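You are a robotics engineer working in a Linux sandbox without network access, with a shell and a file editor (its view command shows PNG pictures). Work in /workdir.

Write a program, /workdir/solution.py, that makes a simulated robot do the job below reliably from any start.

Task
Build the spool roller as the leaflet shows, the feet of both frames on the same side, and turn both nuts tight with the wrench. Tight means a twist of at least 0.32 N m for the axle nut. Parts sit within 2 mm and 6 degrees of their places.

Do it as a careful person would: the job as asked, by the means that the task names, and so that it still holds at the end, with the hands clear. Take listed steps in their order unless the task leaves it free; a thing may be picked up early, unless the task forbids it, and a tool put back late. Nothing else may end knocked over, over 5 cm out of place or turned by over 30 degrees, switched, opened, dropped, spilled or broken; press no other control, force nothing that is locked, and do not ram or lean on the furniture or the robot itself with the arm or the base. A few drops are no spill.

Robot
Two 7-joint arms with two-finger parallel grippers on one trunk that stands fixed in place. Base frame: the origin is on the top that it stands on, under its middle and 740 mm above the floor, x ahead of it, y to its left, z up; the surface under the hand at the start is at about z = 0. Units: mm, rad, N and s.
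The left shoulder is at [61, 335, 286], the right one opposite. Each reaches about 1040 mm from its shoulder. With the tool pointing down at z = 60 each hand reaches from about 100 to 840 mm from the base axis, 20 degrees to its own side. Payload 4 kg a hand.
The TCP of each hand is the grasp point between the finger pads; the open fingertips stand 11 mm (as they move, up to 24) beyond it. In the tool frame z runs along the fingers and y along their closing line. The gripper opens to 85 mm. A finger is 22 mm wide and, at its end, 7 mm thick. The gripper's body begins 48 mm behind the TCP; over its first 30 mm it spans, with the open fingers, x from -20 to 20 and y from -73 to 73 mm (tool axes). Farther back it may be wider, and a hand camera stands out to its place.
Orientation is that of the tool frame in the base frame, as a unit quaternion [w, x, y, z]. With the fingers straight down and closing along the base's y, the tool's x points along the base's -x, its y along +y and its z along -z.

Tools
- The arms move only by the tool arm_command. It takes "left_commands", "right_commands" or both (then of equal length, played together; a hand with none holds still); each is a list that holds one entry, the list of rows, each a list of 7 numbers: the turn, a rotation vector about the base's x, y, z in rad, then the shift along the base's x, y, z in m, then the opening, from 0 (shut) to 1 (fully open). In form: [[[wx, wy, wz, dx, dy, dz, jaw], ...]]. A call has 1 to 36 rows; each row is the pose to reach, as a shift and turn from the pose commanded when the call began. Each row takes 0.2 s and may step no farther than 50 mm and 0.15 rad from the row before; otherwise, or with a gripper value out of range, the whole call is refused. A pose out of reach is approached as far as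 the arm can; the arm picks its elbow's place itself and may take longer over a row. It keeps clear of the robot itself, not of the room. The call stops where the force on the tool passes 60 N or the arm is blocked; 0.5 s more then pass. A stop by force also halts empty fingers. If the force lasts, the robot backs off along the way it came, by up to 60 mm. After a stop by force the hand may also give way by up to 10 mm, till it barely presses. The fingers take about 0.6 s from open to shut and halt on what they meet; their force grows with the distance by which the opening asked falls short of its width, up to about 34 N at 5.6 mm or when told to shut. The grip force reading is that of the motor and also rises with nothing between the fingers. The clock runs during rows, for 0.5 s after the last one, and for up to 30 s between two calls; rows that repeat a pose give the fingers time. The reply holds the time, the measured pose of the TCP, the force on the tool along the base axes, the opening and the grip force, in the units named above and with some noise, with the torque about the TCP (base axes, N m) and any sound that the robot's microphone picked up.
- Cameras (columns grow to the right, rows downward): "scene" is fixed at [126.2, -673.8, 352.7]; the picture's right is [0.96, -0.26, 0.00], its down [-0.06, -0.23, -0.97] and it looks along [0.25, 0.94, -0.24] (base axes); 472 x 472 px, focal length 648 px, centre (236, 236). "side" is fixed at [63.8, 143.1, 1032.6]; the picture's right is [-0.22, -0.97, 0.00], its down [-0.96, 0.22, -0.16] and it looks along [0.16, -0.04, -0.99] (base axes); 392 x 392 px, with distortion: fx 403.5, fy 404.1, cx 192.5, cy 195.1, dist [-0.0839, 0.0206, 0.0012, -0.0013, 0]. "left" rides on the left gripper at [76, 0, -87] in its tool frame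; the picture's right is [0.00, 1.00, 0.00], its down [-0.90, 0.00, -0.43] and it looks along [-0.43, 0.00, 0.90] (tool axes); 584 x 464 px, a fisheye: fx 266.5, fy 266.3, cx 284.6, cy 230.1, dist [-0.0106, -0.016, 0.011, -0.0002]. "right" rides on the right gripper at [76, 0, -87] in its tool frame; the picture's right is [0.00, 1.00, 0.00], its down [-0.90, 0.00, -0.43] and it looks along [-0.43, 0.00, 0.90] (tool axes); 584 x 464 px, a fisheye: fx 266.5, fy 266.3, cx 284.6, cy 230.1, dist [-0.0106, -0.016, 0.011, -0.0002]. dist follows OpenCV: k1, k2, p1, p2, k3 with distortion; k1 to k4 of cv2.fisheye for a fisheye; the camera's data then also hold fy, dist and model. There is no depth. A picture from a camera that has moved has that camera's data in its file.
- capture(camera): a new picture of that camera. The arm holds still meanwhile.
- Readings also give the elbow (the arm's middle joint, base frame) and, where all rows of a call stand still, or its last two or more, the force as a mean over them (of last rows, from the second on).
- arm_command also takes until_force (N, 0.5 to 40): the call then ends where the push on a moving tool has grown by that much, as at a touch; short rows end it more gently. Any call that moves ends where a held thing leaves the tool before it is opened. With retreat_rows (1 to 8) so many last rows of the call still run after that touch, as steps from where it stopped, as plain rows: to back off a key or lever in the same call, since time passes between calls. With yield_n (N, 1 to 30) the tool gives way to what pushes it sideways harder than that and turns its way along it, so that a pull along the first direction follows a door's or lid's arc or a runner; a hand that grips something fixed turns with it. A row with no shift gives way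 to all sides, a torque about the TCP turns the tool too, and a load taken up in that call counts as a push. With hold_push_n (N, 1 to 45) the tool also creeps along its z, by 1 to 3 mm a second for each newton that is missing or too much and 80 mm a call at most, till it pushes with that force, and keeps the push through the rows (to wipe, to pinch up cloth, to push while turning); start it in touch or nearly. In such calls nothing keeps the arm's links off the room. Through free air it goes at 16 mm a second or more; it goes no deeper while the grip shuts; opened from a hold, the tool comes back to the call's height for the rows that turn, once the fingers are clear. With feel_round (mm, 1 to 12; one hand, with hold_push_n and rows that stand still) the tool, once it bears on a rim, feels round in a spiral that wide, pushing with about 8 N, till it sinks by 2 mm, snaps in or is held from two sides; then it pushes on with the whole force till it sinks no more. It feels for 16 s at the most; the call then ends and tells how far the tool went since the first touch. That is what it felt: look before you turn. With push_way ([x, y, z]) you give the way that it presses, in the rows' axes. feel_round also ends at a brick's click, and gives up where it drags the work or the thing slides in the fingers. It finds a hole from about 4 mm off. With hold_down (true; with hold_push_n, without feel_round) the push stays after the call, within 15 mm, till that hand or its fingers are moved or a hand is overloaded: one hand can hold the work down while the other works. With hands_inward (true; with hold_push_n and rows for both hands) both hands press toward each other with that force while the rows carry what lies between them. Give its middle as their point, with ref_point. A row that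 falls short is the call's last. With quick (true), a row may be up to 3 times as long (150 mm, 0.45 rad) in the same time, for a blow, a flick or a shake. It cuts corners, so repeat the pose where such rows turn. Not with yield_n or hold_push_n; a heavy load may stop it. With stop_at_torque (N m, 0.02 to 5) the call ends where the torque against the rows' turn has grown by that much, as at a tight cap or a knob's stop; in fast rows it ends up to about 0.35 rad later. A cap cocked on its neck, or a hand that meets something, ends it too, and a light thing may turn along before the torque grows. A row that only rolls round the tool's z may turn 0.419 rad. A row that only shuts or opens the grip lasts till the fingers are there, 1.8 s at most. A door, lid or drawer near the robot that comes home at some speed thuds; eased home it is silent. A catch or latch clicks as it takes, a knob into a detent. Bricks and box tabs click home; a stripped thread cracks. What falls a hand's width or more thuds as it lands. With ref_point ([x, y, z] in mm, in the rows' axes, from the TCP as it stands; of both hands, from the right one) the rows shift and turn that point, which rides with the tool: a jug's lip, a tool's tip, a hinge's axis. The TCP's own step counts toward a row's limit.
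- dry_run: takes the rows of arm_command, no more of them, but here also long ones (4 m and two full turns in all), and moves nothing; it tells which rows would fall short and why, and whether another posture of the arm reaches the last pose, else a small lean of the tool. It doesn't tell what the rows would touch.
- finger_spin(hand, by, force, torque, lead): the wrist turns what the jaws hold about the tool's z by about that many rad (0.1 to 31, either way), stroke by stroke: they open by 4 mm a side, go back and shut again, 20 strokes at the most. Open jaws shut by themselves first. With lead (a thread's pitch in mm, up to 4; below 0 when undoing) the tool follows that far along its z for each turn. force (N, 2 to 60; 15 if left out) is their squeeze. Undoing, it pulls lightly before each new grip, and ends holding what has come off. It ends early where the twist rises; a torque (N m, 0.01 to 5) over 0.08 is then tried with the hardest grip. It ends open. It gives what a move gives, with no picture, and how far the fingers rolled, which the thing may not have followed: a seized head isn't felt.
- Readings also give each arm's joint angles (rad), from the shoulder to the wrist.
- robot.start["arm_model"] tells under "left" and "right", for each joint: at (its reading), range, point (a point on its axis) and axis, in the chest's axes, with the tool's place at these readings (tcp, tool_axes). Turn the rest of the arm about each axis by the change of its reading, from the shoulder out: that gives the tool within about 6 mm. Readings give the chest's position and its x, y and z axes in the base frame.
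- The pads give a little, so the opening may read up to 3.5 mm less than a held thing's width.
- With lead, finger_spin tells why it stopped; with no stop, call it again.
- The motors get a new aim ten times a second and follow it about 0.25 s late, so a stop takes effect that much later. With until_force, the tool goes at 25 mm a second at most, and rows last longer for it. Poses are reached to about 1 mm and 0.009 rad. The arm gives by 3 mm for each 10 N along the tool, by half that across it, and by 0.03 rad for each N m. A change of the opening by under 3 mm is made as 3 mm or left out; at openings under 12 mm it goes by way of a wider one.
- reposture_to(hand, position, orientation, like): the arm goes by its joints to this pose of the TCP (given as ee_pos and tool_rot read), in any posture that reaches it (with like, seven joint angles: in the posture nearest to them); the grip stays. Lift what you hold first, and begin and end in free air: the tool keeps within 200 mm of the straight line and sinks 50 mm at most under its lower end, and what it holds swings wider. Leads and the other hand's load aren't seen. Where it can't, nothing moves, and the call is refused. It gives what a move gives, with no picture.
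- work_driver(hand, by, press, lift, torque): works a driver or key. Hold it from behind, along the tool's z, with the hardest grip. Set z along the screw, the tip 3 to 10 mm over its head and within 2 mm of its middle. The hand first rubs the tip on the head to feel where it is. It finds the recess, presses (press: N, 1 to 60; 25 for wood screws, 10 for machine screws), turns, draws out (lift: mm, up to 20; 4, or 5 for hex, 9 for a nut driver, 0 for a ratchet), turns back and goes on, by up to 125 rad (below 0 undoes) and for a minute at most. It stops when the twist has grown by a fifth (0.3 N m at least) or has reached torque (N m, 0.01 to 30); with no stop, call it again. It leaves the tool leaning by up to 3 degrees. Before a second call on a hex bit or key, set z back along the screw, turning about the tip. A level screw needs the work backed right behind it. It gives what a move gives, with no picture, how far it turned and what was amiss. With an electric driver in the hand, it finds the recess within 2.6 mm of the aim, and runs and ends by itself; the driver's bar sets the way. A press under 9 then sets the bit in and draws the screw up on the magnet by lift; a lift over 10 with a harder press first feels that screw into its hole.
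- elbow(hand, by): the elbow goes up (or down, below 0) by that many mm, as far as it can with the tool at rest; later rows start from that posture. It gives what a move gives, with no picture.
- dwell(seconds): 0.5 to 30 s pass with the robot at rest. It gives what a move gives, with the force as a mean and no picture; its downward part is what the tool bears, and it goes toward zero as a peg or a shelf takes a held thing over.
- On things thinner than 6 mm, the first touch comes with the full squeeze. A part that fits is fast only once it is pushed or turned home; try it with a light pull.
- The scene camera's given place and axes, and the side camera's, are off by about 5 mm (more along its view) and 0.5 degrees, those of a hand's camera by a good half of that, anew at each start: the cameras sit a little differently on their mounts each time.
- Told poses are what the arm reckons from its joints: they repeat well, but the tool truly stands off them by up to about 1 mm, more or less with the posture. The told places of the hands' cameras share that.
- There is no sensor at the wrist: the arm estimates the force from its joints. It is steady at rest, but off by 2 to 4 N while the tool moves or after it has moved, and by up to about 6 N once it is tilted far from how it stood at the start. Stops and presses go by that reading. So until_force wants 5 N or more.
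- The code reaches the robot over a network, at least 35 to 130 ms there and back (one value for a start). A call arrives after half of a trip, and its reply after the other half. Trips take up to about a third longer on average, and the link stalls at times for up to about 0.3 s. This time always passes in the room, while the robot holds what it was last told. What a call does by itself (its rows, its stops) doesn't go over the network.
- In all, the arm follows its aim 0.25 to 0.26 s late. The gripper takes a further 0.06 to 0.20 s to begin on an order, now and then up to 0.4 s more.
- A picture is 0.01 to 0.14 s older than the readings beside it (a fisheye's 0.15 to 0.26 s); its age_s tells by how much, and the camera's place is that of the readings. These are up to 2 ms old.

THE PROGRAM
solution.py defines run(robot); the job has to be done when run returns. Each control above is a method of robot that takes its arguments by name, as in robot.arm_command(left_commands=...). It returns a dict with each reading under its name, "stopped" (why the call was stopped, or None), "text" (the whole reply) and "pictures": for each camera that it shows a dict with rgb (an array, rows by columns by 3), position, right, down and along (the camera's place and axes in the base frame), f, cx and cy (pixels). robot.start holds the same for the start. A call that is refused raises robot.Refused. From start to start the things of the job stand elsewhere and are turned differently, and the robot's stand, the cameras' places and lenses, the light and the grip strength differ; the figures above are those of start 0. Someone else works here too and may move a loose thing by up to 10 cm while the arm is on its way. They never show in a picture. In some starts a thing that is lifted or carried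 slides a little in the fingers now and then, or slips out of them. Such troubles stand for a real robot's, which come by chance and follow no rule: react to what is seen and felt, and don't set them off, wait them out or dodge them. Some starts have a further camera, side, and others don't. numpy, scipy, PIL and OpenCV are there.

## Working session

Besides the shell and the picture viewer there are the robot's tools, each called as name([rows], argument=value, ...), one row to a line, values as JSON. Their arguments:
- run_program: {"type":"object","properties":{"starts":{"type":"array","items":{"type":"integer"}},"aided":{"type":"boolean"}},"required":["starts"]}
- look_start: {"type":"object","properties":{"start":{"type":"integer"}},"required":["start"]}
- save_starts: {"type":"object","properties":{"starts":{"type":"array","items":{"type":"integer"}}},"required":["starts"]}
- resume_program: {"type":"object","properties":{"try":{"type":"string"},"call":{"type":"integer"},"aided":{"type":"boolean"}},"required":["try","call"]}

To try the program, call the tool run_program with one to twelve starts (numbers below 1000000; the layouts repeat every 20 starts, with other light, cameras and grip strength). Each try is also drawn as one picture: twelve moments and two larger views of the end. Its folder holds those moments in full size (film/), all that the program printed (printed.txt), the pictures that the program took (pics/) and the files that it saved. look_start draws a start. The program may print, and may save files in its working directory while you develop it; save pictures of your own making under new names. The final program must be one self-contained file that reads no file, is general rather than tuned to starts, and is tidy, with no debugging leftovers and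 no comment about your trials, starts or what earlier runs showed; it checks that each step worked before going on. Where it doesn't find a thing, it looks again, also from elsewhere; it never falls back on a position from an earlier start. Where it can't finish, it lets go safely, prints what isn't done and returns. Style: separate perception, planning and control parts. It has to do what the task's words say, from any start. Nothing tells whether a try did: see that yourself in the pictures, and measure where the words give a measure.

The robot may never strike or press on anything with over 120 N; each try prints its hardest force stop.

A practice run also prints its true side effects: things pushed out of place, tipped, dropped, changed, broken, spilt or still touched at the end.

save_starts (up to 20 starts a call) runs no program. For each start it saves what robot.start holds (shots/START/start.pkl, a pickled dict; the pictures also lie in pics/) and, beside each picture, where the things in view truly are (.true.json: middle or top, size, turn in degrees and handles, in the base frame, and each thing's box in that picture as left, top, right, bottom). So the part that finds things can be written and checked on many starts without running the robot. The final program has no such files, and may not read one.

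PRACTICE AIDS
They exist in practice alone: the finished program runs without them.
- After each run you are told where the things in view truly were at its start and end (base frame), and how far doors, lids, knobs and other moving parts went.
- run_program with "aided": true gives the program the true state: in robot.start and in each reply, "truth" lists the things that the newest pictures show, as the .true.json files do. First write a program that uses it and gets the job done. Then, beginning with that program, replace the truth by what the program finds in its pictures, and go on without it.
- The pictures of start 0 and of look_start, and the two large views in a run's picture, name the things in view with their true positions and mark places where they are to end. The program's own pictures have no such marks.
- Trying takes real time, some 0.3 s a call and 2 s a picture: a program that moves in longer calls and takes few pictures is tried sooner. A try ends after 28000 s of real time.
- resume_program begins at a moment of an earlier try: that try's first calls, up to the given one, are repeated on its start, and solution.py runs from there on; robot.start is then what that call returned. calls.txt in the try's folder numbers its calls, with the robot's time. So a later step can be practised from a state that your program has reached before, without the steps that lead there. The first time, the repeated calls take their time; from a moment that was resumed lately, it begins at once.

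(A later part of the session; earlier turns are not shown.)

```bash
cd /workdir && ls -la . src dev && cat src/a_geometry.py
```

```text
.:
total 48
drwxr-xr-x  8 agent agent 4096 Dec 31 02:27 .
drwxr-xr-x 22 root  root  4096 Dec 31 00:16 ..
drwxr-xr-x  2 agent agent 4096 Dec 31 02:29 dev
drwxr-xr-x  2 agent agent 4096 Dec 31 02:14 pics
drwxr-xr-x 24 agent agent 4096 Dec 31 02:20 runs
drwxr-xr-x 22 agent agent 4096 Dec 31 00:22 shots
-rw-r--r--  1 agent agent 4239 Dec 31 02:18 solution.py
drwxr-xr-x  2 agent agent 4096 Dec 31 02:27 src
drwxr-xr-x  3 agent agent 4096 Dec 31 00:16 start0
-rw-r--r--  1 agent agent 1127 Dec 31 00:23 summ.py

dev:
total 60
drwxr-xr-x 2 agent agent 4096 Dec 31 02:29 .
drwxr-xr-x 8 agent agent 4096 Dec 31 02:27 ..
-rw-r--r-- 1 agent agent 1221 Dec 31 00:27 cam.py
-rw-r--r-- 1 agent agent 1723 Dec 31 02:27 ds.py
-rw-r--r-- 1 agent agent  758 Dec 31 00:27 mont.py
-rw-r--r-- 1 agent agent  244 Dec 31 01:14 short.sh
-rw-r--r-- 1 agent agent 1526 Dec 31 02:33 t1.py
-rw-r--r-- 1 agent agent 1051 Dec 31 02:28 t_cal.py
-rw-r--r-- 1 agent agent 1042 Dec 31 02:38 t_surv.py
-rw-r--r-- 1 agent agent 1270 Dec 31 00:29 x1.py
-rw-r--r-- 1 agent agent  498 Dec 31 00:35 x2.py
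-rw-r--r-- 1 agent agent 2703 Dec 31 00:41 x3.py
-rw-r--r-- 1 agent agent 3950 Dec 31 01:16 x4.py
-rw-r--r-- 1 agent agent 1859 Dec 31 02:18 x5.py
-rw-r--r-- 1 agent agent 2380 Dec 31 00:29 xlib.py

src:
total 44
drwxr-xr-x 2 agent agent  4096 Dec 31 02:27 .
drwxr-xr-x 8 agent agent  4096 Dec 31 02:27 ..
-rw-r--r-- 1 agent agent 10186 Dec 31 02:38 a_geometry.py
-rw-r--r-- 1 agent agent 21904 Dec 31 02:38 b_perception.py
"""Builds the spool roller from its kit and tightens both nuts with the spanner.

Lengths are in mm, angles in rad, forces in N; poses are in the robot's base frame.
The parts of this file: geometry and the kit, perception, planning, control, the job.
"""
import itertools
from dataclasses import dataclass, replace
from functools import cached_property, lru_cache

import cv2
import numpy as np
from scipy import ndimage
from scipy.optimize import least_squares
from scipy.spatial.transform import Rotation

# ======================================================================================
# Geometry and the kit
# ======================================================================================

UP = np.array([0.0, 0.0, 1.0])
DEG = np.pi / 180


class Trouble(Exception):
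    """A step did not work."""


def turn(vector):
    return Rotation.from_rotvec(np.asarray(vector, float)).as_matrix()


def turn_vector(matrix):
    return Rotation.from_matrix(matrix).as_rotvec()


def turn_z(angle):
    return turn(UP * angle)


def turn_y(angle):
    return turn([0, angle, 0])


def unit(vectors):
    return vectors / np.maximum(np.linalg.norm(vectors, axis=-1, keepdims=True), 1e-9)


def heading(vector):
    return np.arctan2(vector[1], vector[0])


def way(angle):
    return np.array([np.cos(angle), np.sin(angle), 0.0])


def wrap(angle, period=2 * np.pi):
    return (angle + period / 2) % period - period / 2


def at_height(point, z):
    return np.array([point[0], point[1], z])


def apart(a, b):
    """Distance as seen from above."""
    return np.hypot(a[0] - b[0], a[1] - b[1])


class Prism:
    """A convex outline (counter-clockwise, in its body's xy plane) drawn out along z."""

    def __init__(self, outline, low, high):
        self.outline, self.low, self.high = np.array(outline, float), low, high
        count = len(self.outline)
        edges = np.roll(self.outline, -1, axis=0) - self.outline
        sides = unit(np.c_[edges[:, 1], -edges[:, 0], np.zeros(count)])
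        self.normals = np.vstack([sides, UP, -UP])
        self.offsets = np.r_[np.sum(sides[:, :2] * self.outline, axis=1), high, -low]
        self.corners = np.vstack([np.c_[self.outline, np.full(count, z)] for z in (low, high)])

    def entry(self, eye, rays):
        """How far along each ray from the eye the prism begins; infinite where it is missed."""
        slope = rays @ self.normals.T
        along = (self.offsets - self.normals @ eye) / np.where(abs(slope) < 1e-9, 1e-9, slope)
        enter = np.where(slope < 0, along, -np.inf).max(axis=1)
        leave = np.where(slope >= 0, along, np.inf).min(axis=1)
        return np.where((enter <= leave + 1e-6) & (leave > 0), enter, np.inf)

    def contour(self, eye, step):
        """Points of the silhouette seen from the eye: their tangents, their outward directions,
        and how wide the side face looks that lies between each of them and the nearer end face."""
        count = len(self.outline)
        facing = self.normals @ eye > self.offsets
        sides, here = facing[:count], np.arange(count)
        ahead = (here + 1) % count
        pairs = np.vstack([np.c_[here, ahead][sides != facing[count + 1]],
                           np.c_[here, ahead][sides != facing[count]] + count,
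                           np.c_[here, here + count][sides != np.roll(sides, 1)]])
        starts, spans = self.corners[pairs[:, 0]], np.diff(self.corners[pairs], axis=1)[:, 0]
        shares = np.ceil(np.linalg.norm(spans, axis=1) / step).astype(int)
        edge = np.repeat(np.arange(len(pairs)), shares)
        part = (np.arange(len(edge)) - np.repeat(np.cumsum(shares) - shares, shares) + 0.5) / shares[edge]
        points, tangents = starts[edge] + part[:, None] * spans[edge], unit(spans[edge])
        outward = unit(np.cross(tangents, points - eye))
        outward *= np.sign(np.sum(outward * (points - self.corners.mean(axis=0)), axis=1))[:, None]
        farther = facing[count] & (points[:, 2] == self.low) | facing[count + 1] & (points[:, 2] == self.high)
        return points, tangents, outward, farther * (self.high - self.low) * abs(outward[:, 2])


def circle(radius, count):
    angles = np.arange(count) * 2 * np.pi / count
    return radius * np.c_[np.cos(angles), np.sin(angles), np.zeros(count)]


def disc(radius, low, high, x=0.0, y=0.0, corners=24):
    return Prism(circle(radius, corners)[:, :2] + [x, y], low, high)


def box(x, y, z):
    return Prism([(x[0], y[0]), (x[1], y[0]), (x[1], y[1]), (x[0], y[1])], *z)


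def frame_plate():
    """Either frame: x runs through its two holes, and its feet point along -y."""
    foot = np.array([(48.0, -32), (72, -32), (64, -14), (36, -14)])
    return [box((36, 64), (-14, 14), (-4, 4)), box((-64, -36), (-14, 14), (-4, 4)),
            box((-36, 36), (-14, 4), (-4, 4)), Prism(foot, -4, 4), Prism(foot[::-1] * [-1, 1], -4, 4)]


def spanner_faces():
    """The upper faces of ring, handle and jaw: the origin lies in the ring, x runs along the handle."""
    stations = [(8, 5.8), (30, 5.2), (70, 5.6), (110, 6.8), (138, 8.8)]
    handle = [Prism([(a, -p), (b, -q), (b, q), (a, p)], 2, 2) for (a, p), (b, q) in zip(stations, stations[1:])]
    return [disc(10.4, 4.5, 4.5), *handle, disc(14.3, 3, 3, 148)]


@dataclass(eq=False)
class Kind:
    name: str
    colour: str             # the colour feature that sets it off
    seen: list              # the prisms that show this colour
    solid: list             # the prisms that take up room
    height: float = 0.0
    width: float = 0.0      # between the fingers
    holders: tuple = ()     # where the board has a peg or rest for it: x, y, height of its middle, yaw
    holes: tuple = ()       # rims in its upper face inside which the colour ends
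    covers: tuple = ()      # those of its solid prisms that may hide the coloured ones

    @cached_property
    def corners(self):
        return np.vstack([prism.corners for prism in self.solid])


BOARD_TOP = 14.0
AXLE_TIP = 126.0
AXLE_X = (-50.0, 50.0)
THREAD_PITCH = 1.25

AXLES = [disc(4, 4, 108, x, corners=12) for x in AXLE_X]
NEST = [box(x, y, (-4, 3)) for x, y in (((-31, 31), (4.3, 12)), ((-31, 31), (-22, -14.3)),
                                        ((64.3, 72), (-13, 10)), ((-72, -64.3), (-13, 10)))]
SPOOL = [disc(18, -34, -30), disc(16, -30, 30), disc(18, 30, 34)]
AXLE_FRAME = Kind("axle frame", "teal", frame_plate(), frame_plate() + AXLES + NEST, 8, covers=(*AXLES, *NEST))
SIDE_FRAME = Kind("side frame", "blue", frame_plate(), frame_plate(), 8, 18, ((200, 75, 28, 0),))
SPACER = Kind("spacer", "yellow", [disc(6.5, -4, 4)], [disc(6.5, -4, 4)], 8, 13)
ROLLER = Kind("roller", "orange", SPOOL, SPOOL, 68, 36)
BEARING = Kind("bearing", "red", [disc(9.1, 3.5, 3.5)], [disc(11, -3.5, 3.5)], 7, 22,
               tuple((x, -15, 22.5, 0) for x in (-118, -168, -218, -268)), (disc(6.1, 3.5, 3.5),))
NUT = Kind("nut", "steel", [disc(7.5, 3.25, 3.25, corners=6)], [disc(7.5, -3.25, 3.25, corners=6)], 6.5, 13,
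           tuple((x, 0, 25.25, 30 * DEG) for x in (150, 205)))
SPANNER = Kind("spanner", "steel", spanner_faces(),
               [disc(10.4, -4.5, 4.5), box((9, 138), (-6, 6), (-2, 2)), disc(14.5, -3, 3, 148)], 9, 11.5,
               ((119, -68, 28, 0),), (disc(7.2, 4.5, 4.5),))
PLANK = box((-300, 300), (-110, 110), (-7, 7))
FIXTURES = ([disc(3.5, 7, 18, x, y, 8) for x, y, *_ in BEARING.holders + NUT.holders]
            + [disc(3.7, 7, 18, x, -74, 8) for x in (-136, -180, -224, -268)]
            + [box((x - 5, x + 5), (-81, -55), (7, 19)) for x in (160, 228)]
            + [box((x - 5, x + 5), (57, 83), (7, 17)) for x in (178, 222)])
BOARD = Kind("board", "wood", [PLANK], [PLANK, *FIXTURES], BOARD_TOP)

# The leaflet's steps: each kind of part with the height of its middle, and where along the frame it goes.
STEPS = [(SPACER, 26.0, AXLE_X), (BEARING, 33.5, AXLE_X), (ROLLER, 65.0, AXLE_X), (BEARING, 96.5, AXLE_X),
         (SPACER, 104.0, AXLE_X), (SIDE_FRAME, 112.0, (0.0,)), (NUT, 119.25, AXLE_X)]


@dataclass(eq=False)
class Body:
    kind: Kind
    place: np.ndarray
    axes: np.ndarray
    score: float = 0.0

    def to_world(self, points):
        return np.asarray(points, float) @ self.axes.T + self.place

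    def to_local(self, points):
        return (points - self.place) @ self.axes

    def corners(self):
        return self.to_world(self.kind.corners)

    def entry(self, eye, rays, prisms=None):
        eye, rays = self.to_local(eye), rays @ self.axes
        return np.min([prism.entry(eye, rays) for prism in prisms or self.kind.solid], axis=0)

    def within(self, carrier):
        """The same body in the axes of something that has a place and axes."""
        return replace(self, place=(self.place - carrier.place) @ carrier.axes, axes=carrier.axes.T @ self.axes)

    def carried_by(self, carrier):
        return replace(self, place=carrier.axes @ self.place + carrier.place, axes=carrier.axes @ self.axes)

    @property
    def upright(self):
        return abs(self.axes[2, 2]) > 0.9

    @property
    def yaw(self):
        return heading(self.axes[:, 0])


def beyond_board(board, points):
    """How far points lie outside the board as seen from above; below zero where they are over it."""
    return np.max(abs(board.to_local(points)[..., :2]) - PLANK.outline.max(axis=0), axis=-1)


def floor_under(board, point):
    return BOARD_TOP if beyond_board(board, point) < 1.5 else 0.0


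def finger_reach(width):
    """How far the fingertips stand beyond the TCP at this opening."""
    return np.sqrt(57.5 ** 2 - (width / 2 - 5.6) ** 2) - 33.1


def finger_boxes(width, wider=0.0):
    """Pads, finger backs and links from this opening to a wider one, as ranges along the tool's x, y and z."""
    tip, inner, outer = finger_reach(width), width / 2, max(width, wider) / 2
    one_side = [((-11, 11), (inner, outer + 7.5), (tip - 18, tip)),
                ((-12, 12), (inner, outer + 15), (tip - 38, tip - 18)),
                ((-19, 19), (inner, outer + 31), (tip - 60, tip - 38)),
                ((-20, 20), (0, max(outer + 31, 62)), (-100, min(tip - 60, -42)))]
    return [(x, side, z) for x, y, z in one_side for side in (y, (-y[1], -y[0]))]
```

```bash
cd /workdir && cat src/b_perception.py
```

```text
# ======================================================================================
# Perception
# ======================================================================================

COLOURS = {
    "teal": lambda r, g, b: g - r - 0.7 * np.maximum(b - g, 0),
    "blue": lambda r, g, b: b - np.maximum(g, r),
    "orange": lambda r, g, b: r - 0.7 * g - 0.3 * b,
    "yellow": lambda r, g, b: np.minimum(r, g) - b - abs(r - g),
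    "red": lambda r, g, b: r - g - 0.6 * np.maximum(g - b, 0),
    "wood": lambda r, g, b: 300 * (r - b) / (r + b + 30),
    "steel": lambda r, g, b: 300 * (b - r) / (r + b + 30),
    "light": lambda r, g, b: (r + g) / 2,
}
CLEAR_EDGE = 10.0       # fall of a colour feature per pixel that counts as a full edge
FIELD_OF_VIEW = 60 * DEG


class Mount:
    """How a camera sits on its hand: place and axes (as rows) in the tool frame."""

    def __init__(self, picture, tcp, tool):
        self.told_axes = np.array([picture[k] for k in ("right", "down", "along")]) @ tool
        self.axes = self.told_axes
        self.place = (np.array(picture["position"]) - tcp) @ tool


class View:
    """A picture of a hand's fisheye camera, with the pose and opening of that hand."""

    def __init__(self, picture, tcp, width, mount):
        told = np.array([picture[k] for k in ("right", "down", "along")])
        self.tool = Rotation.from_matrix(told.T @ mount.told_axes).as_matrix()
        self.tcp, self.mount = np.array(tcp, float), mount
        self.rgb = np.asarray(picture["rgb"])
        self.focal = np.array([picture["f"], picture["fy"]])
        self.centre = np.array([picture["cx"], picture["cy"]])
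        self.bend = np.r_[np.array(picture["dist"], float)[::-1], 1.0]
        fingers = Kind("fingers", "", [], [box(*ranges) for ranges in finger_boxes(width)])
        self.hand = [Body(fingers, self.tcp, self.tool)]
        self.features = {}

    @property
    def eye(self):
        return self.tcp + self.tool @ self.mount.place

    @property
    def axes(self):
        return self.mount.axes @ self.tool.T

    def project(self, points):
        local = (points - self.eye) @ self.axes.T
        aside = np.maximum(np.hypot(local[..., 0], local[..., 1]), 1e-9)
        angle = np.arctan2(aside, local[..., 2])
        scale = angle * np.polyval(self.bend, np.minimum(angle, 1.5) ** 2) / aside
        return self.centre + self.focal * local[..., :2] * scale[..., None]

    def rays(self, pixels):
        flat = (pixels - self.centre) / self.focal
        angle = bent = np.linalg.norm(flat, axis=-1, keepdims=True)
        for _ in range(4):
            angle = bent / np.polyval(self.bend, angle ** 2)
        return np.concatenate([unit(flat) * np.sin(angle), np.cos(angle)], axis=-1) @ self.axes

    def on_level(self, pixels, z):
        rays = self.rays(pixels)
        return self.eye + rays * (z - self.eye[2]) / np.minimum(rays[..., 2:], -0.05)

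    def shows(self, points, others=()):
        """Which points are in the picture and not hidden by the hand or by the other bodies."""
        pixels, rays = self.project(points), unit(points - self.eye)
        size = np.array(self.rgb.shape[1::-1])
        free = (rays @ self.axes[2] > np.cos(FIELD_OF_VIEW)) & np.all((pixels > 4) & (pixels < size - 5), axis=1)
        distance = np.linalg.norm(points - self.eye, axis=1)
        for body in [*self.hand, *others]:
            corners = body.corners()
            middle = corners.mean(axis=0)
            near = free & (np.linalg.norm(np.cross(rays, middle - self.eye), axis=1)
                           < np.linalg.norm(corners - middle, axis=1).max())
            if near.any():
                free[near] = body.entry(self.eye, rays[near]) > distance[near] - 1.5
        return free

    def feature(self, colour):
        if colour not in self.features:
            smooth = cv2.GaussianBlur(self.rgb.astype(np.float32), (0, 0), 0.7)
            self.features[colour] = COLOURS[colour](*np.moveaxis(smooth, 2, 0))
        return self.features[colour]

    def sample(self, colour, pixels):
        return ndimage.map_coordinates(self.feature(colour), [pixels[..., 1], pixels[..., 0]], order=1, mode="nearest")


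@dataclass
class Edges:
    """Silhouette points of a body, each with the edge that was found for it in a view."""
    view: View
    points: np.ndarray
    normals: np.ndarray
    found: np.ndarray
    strength: np.ndarray
    weight: np.ndarray

    def misses(self, body):
        return np.sum((self.view.project(body.to_world(self.points)) - self.found) * self.normals, axis=1)


def find_edges(body, view, others, reach):
    """Looks across the body's visible silhouette for the fall of its colour, up to reach pixels off."""
    eye = body.to_local(view.eye)
    pixel = np.linalg.norm(eye) / view.focal[0]
    step = pixel * (8 if body.kind is BOARD else 2)
    contours = [(*prism.contour(eye, step), False) for prism in body.kind.seen]
    for rim in body.kind.holes:
        if unit(eye)[2] > 0.7:
            points, tangents, outward, side = rim.contour(eye, step)
            contours.append((points, tangents, -outward, side, True))
    points, tangents, outward, side = (np.concatenate([c[k] for c in contours]) for k in range(4))
    outside, inside = (body.to_world(points + off * pixel * outward) for off in (1.5, -1.5))
    keep = np.concatenate([np.full(len(c[0]), c[4]) for c in contours])
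    keep |= np.isinf(body.entry(view.eye, unit(outside - view.eye), body.kind.seen))
    if body.kind.covers:
        for probe in (outside, body.to_world(points)):
            keep &= body.entry(view.eye, unit(probe - view.eye), body.kind.covers) > np.linalg.norm(probe - view.eye, axis=1)
    keep &= view.shows(np.vstack([outside, inside]), others).reshape(2, -1).all(axis=0)
    points = points[keep]
    pixels = view.project(body.to_world(points))
    along = unit(view.project(body.to_world(points + 0.1 * tangents[keep])) - pixels)
    normals = np.c_[along[:, 1], -along[:, 0]]
    normals *= np.sign(np.sum(normals * (view.project(outside[keep]) - pixels), axis=1))[:, None]

    steps = np.arange(-reach - 1, reach + 1.1, 0.5)
    profile = view.sample(body.kind.colour, pixels[:, None] + steps[:, None] * normals[:, None])
    fall, steps = profile[:, :-2] - profile[:, 2:], steps[1:-1]
    best = 1 + np.argmax((fall * np.exp(-0.5 * (steps / reach) ** 2))[:, 1:-1], axis=1)
    before, peak, after = (fall[np.arange(len(fall)), best + k] for k in (-1, 0, 1))
    shift = steps[best] + np.clip(0.25 * (after - before) / np.maximum(2 * peak - before - after, 1e-3), -0.5, 0.5)
    strength = np.clip(peak / CLEAR_EDGE, 0, 1)
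    blurred = (side[keep] > 0.5 * pixel) & (side[keep] < 4 * pixel)     # two edges that run into one
    return Edges(view, points, normals, pixels + shift[:, None] * normals, strength,
                 strength ** 2 * np.where(blurred, 0.15, 1))


def moved(body, change):
    return replace(body, place=body.place + change[:3], axes=turn(change[3:6]) @ body.axes)


def settle(misses_at, start, weights, reach):
    """Robust least squares for unknowns that are scaled to a plausible size of one about zero."""
    x = start.copy()
    for _ in range(3):
        misses = misses_at(x)
        slopes = np.array([(misses_at(x + step) - misses) / 1e-3 for step in np.eye(len(x)) * 1e-3]).T
        trust = weights / (1 + (3 * misses / reach) ** 2)
        x -= np.linalg.solve(slopes.T @ (trust[:, None] * slopes) + np.eye(len(x)), slopes.T @ (trust * misses) + x)
    return x


def fit(body, views, slack, others=(), reaches=(6, 3, 2)):
    """Moves a body till its silhouettes lie on the edges in the views, and scores the match from 0 to 1.

    slack tells how far it may plausibly shift along and turn about x, y and z."""
    x, slack = np.zeros(6), np.array(slack, float)
    for reach in reaches:
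        edges = [find_edges(moved(body, x * slack), view, others, reach) for view in views]
        edges = [e for e in edges if len(e.points) >= 8]
        if not edges:
            return replace(body, score=0.0)

        def misses_at(trial):
            there = moved(body, trial * slack)
            return np.concatenate([e.misses(there) for e in edges])
        x = settle(misses_at, x, np.concatenate([e.weight for e in edges]), reach)
    strength = np.concatenate([e.strength for e in edges])
    return replace(moved(body, x * slack), score=np.mean(strength * np.exp(-0.5 * misses_at(x) ** 2)))


def calibrate(mount, views, bodies, others):
    """Corrects a camera's mount so that views from all round agree on where these level bodies lie."""
    place, axes = mount.place, mount.axes

    def apply(x):
        mount.place, mount.axes = place + 2 * x[:3], axes @ turn(0.3 * DEG * x[3:6])
        return [moved(body, [5 * dx, 5 * dy, 0, 0, 0, 0.02 * spin])
                for body, (dx, dy, spin, _) in zip(bodies, x[6:].reshape(-1, 4))]

    x = np.zeros(6 + 4 * len(bodies))
    for reach in (9, 5, 3, 2, 2):
        edges = [(k, find_edges(body, view, others, reach)) for k, body in enumerate(apply(x)) for view in views]

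        def misses_at(trial):
            there = apply(trial)
            return np.concatenate([e.misses(there[k]) + 0.3 * trial[9 + 4 * k] for k, e in edges])
        x = settle(misses_at, x, np.concatenate([e.weight for _, e in edges]), reach)
    return apply(x)


def patches(view, colour, board):
    """The pixels of each patch in which a colour stands out from its surroundings."""
    feature = view.feature(colour)
    if colour in ("yellow", "red", "steel"):
        around = cv2.medianBlur(np.clip(feature + 128, 0, 255).astype(np.uint8), 61) - 128.0
        mask = feature - around > (np.maximum(-0.35 * around, 10) if colour == "steel" else 24)
    else:
        mask = feature / (view.rgb.max(axis=2) + 30.0) > {"orange": 0.42, "blue": 0.13, "teal": 0.08}[colour]
    if colour == "steel":
        mask[rows, columns] = beyond_board(board, view.on_level(np.c_[columns, rows], BOARD_TOP)) < -2
    bridge = np.ones((9, 9) if colour == "teal" else (3, 3))       # an axle may cross its frame
    labels = cv2.connectedComponents(cv2.morphologyEx(mask.astype(np.uint8), cv2.MORPH_CLOSE, bridge))[1]
    groups = ndimage.value_indices(labels, ignore_value=0).values()
    return [np.c_[columns, rows].astype(float) for rows, columns in groups if len(rows) >= 10]


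def lying_guesses(kind, middle, yaw=0.0):
    return [Body(kind, middle, turn_z(yaw + k * 45 * DEG) @ turn_y(90 * DEG)) for k in range(4)]


def guesses(kind, view, pixels, board):
    """The poses in which a part of this kind, on the board or on the table, could make this patch."""
    size = np.ptp(kind.corners, axis=0)
    face = np.mean([(prism.low + prism.high) / 2 for prism in kind.seen])
    floors = (BOARD_TOP, 0.0) if board else (BOARD_TOP,)
    for floor, lying in itertools.product(floors, (False, True) if kind in (SPACER, ROLLER) else (False,)):
        z = floor + (kind.width if lying else kind.height) / 2
        points = view.on_level(pixels, z + face)
        middle = at_height(points.mean(axis=0), z)
        if board and (beyond_board(board, middle) > 5 if floor else not -5 < beyond_board(board, middle) < 220):
            continue
        long = np.linalg.eigh(np.cov(points[:, :2].T))[1][:, 1]
        along, yaw = (points - middle)[:, :2] @ long, heading(long)
        if not (0.7 if size[0] > 100 else 0.25) < np.ptp(along) / np.hypot(size[0], kind.height) < 1.6:
            continue
        if lying:
            yield from lying_guesses(kind, middle, yaw)
        elif kind is SPANNER:
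            for inset in (-8, 1, 10, 19):
                yield Body(kind, middle + way(yaw) * (along.min() + inset), turn_z(yaw))
                yield Body(kind, middle + way(yaw) * (along.max() - inset), turn_z(yaw + np.pi))
        elif kind in (AXLE_FRAME, SIDE_FRAME):
            yield from (Body(kind, middle + turn_z(a) @ [0, 8, 0], turn_z(a)) for a in (yaw, yaw + np.pi))
        else:
            yield from (Body(kind, middle, turn_z(a * DEG)) for a in ((0, 20, 40) if kind is NUT else (0,)))


def slack_of(body, shift=4.0, lift=0.0):
    """How a part may differ from a guess: a lying roller may also rest aslant on an edge."""
    if body.kind is ROLLER and not body.upright:
        return shift, shift, 5 * lift, 0.1 * lift, 0.1 * lift, 0.2
    spins = not body.upright or body.kind not in (SPACER, BEARING, ROLLER)
    return shift, shift, lift, 0, 0, 0.2 * spins


def best_of(bodies):
    return max(bodies, key=lambda body: body.score, default=None)


def spacer_attitude(spacer, views, board, others):
    """Refits a spacer as standing or as lying, by whether its dark bore shows from above."""
    view = max(views, key=lambda v: v.shows(spacer.place[None], others)[0] * unit(v.eye - spacer.place)[2])
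    floor = floor_under(board, spacer.place)
    standing = Body(SPACER, at_height(spacer.place, floor + SPACER.height / 2), np.eye(3))
    face = fit(standing, [view], slack_of(standing, 2), others, (4, 2))
    rim, bore = (view.sample("light", view.project(face.place + circle(r, 12) + 4 * UP)) for r in (5.4, 2))
    if np.median(rim) - bore.mean() > 20:
        return fit(face, views, slack_of(face, 2), others, (3, 2))
    lying = lying_guesses(SPACER, at_height(face.place, floor + SPACER.width / 2))
    return best_of(fit(body, views, slack_of(body, 2), others, (4, 3, 2)) for body in lying)


def overlap(body, other):
    """Whether a body's middle lies in another one, or so close to it that both cannot be there."""
    local = other.to_local(body.place)
    return any(np.max(p.normals @ local - p.offsets) < 3.5 for p in other.kind.solid if p is not PLANK)


def search(kind, views, board, others, least=0.55):
    """All parts of a kind that the views show apart from the other bodies, the best match first."""
    found = []
    for view in views:
        for pixels in patches(view, kind.colour, board):
            ray = view.rays(pixels.mean(axis=0, keepdims=True))
            if any(np.isfinite(body.entry(view.eye, ray)[0]) for body in [*found, *view.hand, *others]
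                   if body.kind in (kind, view.hand[0].kind)):
                continue
            trials = [fit(body, [view], slack_of(body), others, (6, 3)) for body in guesses(kind, view, pixels, board)]
            trials = sorted((t for t in trials if t.score > 0.4), key=lambda t: -t.score)[:6]
            best = best_of(fit(t, views, slack_of(t, 2, 0.3), others, (3, 2)) for t in trials)
            if best and best.score > least and not any(overlap(best, body) for body in others):
                found.append(spacer_attitude(best, views, board, others) if kind is SPACER else best)
    found.sort(key=lambda body: -body.score)
    return [body for k, body in enumerate(found)
            if all(apart(body.place, better.place) > 0.8 * max(kind.width, 13) for better in found[:k])]


def board_under(frame, views, others):
    """The board, whose nest in the middle holds the axle frame."""
    guess = Body(BOARD, at_height(frame.place, BOARD_TOP / 2), turn_z(frame.yaw))
    return fit(guess, views, (5, 5, 0, 0, 0, 0.02), others)


@dataclass
class Slope:
    """A board that leans, as the leaflet does: its foot line and how it rises behind that."""
    foot: np.ndarray
    back: np.ndarray
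    rise: float
    half_width: float

    def heights(self, points, top=290.0):
        depth = (points - self.foot) @ self.back
        inside = (abs((points - self.foot) @ np.cross(UP, self.back)) < self.half_width) & (depth < 1.3 * top / self.rise)
        return np.where(inside, np.clip(depth * self.rise, 0, top), 0)


def raised_points(views, board):
    """Marks that stand above the table beside the board, triangulated from pairs of views."""
    sift, points = cv2.SIFT_create(1500), [np.zeros((0, 3))]
    marks = [(view, *sift.detectAndCompute(cv2.cvtColor(view.rgb, cv2.COLOR_RGB2GRAY), None)) for view in views]
    for (a, keys_a, looks_a), (b, keys_b, looks_b) in itertools.combinations(marks, 2):
        pairs = [m for m, n in cv2.BFMatcher().knnMatch(looks_a, looks_b, k=2) if m.distance < 0.8 * n.distance]
        if np.linalg.norm(a.eye - b.eye) < 50 or not pairs:
            continue
        from_a = a.rays(np.array([keys_a[m.queryIdx].pt for m in pairs]))
        from_b = b.rays(np.array([keys_b[m.trainIdx].pt for m in pairs]))
        across = np.cross(from_a, from_b)
        spread = np.maximum(np.linalg.norm(across, axis=1), 1e-6)
        distance = np.sum(np.cross(b.eye - a.eye, from_b) * across, axis=1) / spread ** 2
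        good = (spread > 0.12) & (distance > 100) & (distance < 700) & (abs(across @ (b.eye - a.eye)) < 2 * spread)
        points.append(a.eye + from_a[good] * distance[good, None])
    points = np.vstack(points)
    return points[(points[:, 2] > 10) & (points[:, 2] < 300) & (beyond_board(board, points) > 15)]


def find_leaflet(views, board):
    """The leaflet's face, as the steep plane that holds most of the raised marks."""
    points, best = raised_points(views, board), np.zeros((0, 3))
    chance = np.random.default_rng(0)
    for _ in range(600 if len(points) > 10 else 0):
        a, b, c = points[chance.choice(len(points), 3, replace=False)]
        normal = unit(np.cross(b - a, c - a))
        on = abs((points - a) @ normal) < 3
        if 0.2 < abs(normal[2]) < 0.85 and on.sum() > len(best):
            best = points[on]
    if len(best) < 25:
        return None
    middle = np.median(best, axis=0)
    best = best[np.linalg.norm(best - middle, axis=1) < 350]
    middle = best.mean(axis=0)
    normal = np.linalg.eigh(np.cov(best.T))[1][:, 0]
    normal *= np.sign(normal[2])
    back, rise = -unit(at_height(normal, 0)), np.hypot(*normal[:2]) / normal[2]
    side = np.cross(UP, back)
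    left, right = np.percentile((best - middle) @ side, [1, 99])
    foot = at_height(middle, 0) - back * middle[2] / rise + side * (left + right) / 2
    return Slope(foot, back, rise, max(right - left, 420) / 2 + 45)


class Scene:
    """What is known of the table: board, axle frame, leaflet, the loose parts and those mounted."""

    def __init__(self):
        self.board = self.frame = self.leaflet = None
        self.loose = []
        self.mounted = []       # in the frame's own axes
        self.emptied = []       # holders whose part has been taken

    def bodies(self, without=None):
        fixed = [self.board, self.frame] + [part.carried_by(self.frame) for part in self.mounted] if self.frame else []
        return [body for body in fixed + self.loose if body is not without]

    def parts(self, kind):
        return [body for body in self.loose if body.kind is kind]

    def due(self, kind):
        """How many parts of a kind are still to be used."""
        total = sum(len(places) for step, _, places in STEPS if step is kind) or 1
        return total - sum(part.kind is kind for part in self.mounted)

    def seat(self, kind, z, x):
        """A part as it would sit on the frame, in the frame's own axes."""
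        return Body(kind, np.array([x, 0, z - BOARD_TOP - AXLE_FRAME.height / 2]), np.eye(3))

    def holder(self, kind, holder):
        x, y, z, yaw = holder
        return Body(kind, at_height(self.board.to_world([x, y, 0]), z), turn_z(self.board.yaw + yaw))

    def find_frame(self, views):
        """Finds the axle frame and the board under it; tells whether that worked."""
        others = [body for body in self.bodies() if body.kind not in (AXLE_FRAME, BOARD)]
        frames = [fit(self.frame, views, (6, 6, 0, 0, 0, 0.05), others, (10, 5, 3, 2))] if self.frame else []
        frame = best_of(frames + search(AXLE_FRAME, views, None, []))
        board = board_under(frame, views, []) if frame and frame.score > 0.5 else None
        if board and board.score > 0.3:
            self.frame, self.board = frame, board
            return True
        return False

    def find_parts(self, kind, views):
        """Looks for the loose parts of a kind, on their holders and elsewhere; tells whether all were found."""
        self.loose = [body for body in self.loose if body.kind is not kind]
        for holder in kind.holders:
            if holder not in self.emptied:
                guess = self.holder(kind, holder)
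                part = fit(guess, views, slack_of(guess, 2), self.bodies(), (3, 2))
                self.loose += [part] if part.score > 0.45 else []
        missing = self.due(kind) - len(self.parts(kind))
        if missing > 0:
            found = search(kind, views, self.board, self.bodies())
            self.loose += [part for part in found if not self.behind_leaflet(part.place)][:missing]
        return len(self.parts(kind)) >= self.due(kind)

    def behind_leaflet(self, point):
        return self.leaflet is not None and self.leaflet.heights(point) > 25

    def look_again(self, part, views):
        """Refits a loose part to fresh views, or finds where it has gone; None if they do not show it."""
        others = self.bodies(without=part)
        seen = fit(part, views, slack_of(part, 3, 0.3 * (len(views) > 1)), others)
        if part.kind is SPACER and len(views) == 1:
            seen = spacer_attitude(seen, views, self.board, others)
        if fit(seen, views[-1:], (0.3, 0.3, 0, 0, 0, 0), others, (2,)).score < (0.35 if part.kind is SPANNER else 0.45):
            found = [body for body in search(part.kind, views[-1:], self.board, others)
                     if not self.behind_leaflet(body.place)]
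            seen = min(found, key=lambda body: apart(body.place, part.place), default=None)
        self.loose = [body for body in self.loose if body is not part] + ([seen] if seen else [])
        return seen

    def take(self, part):
        self.loose.remove(part)
        self.emptied += [h for h in part.kind.holders if apart(self.holder(part.kind, h).place, part.place) < 5]
```

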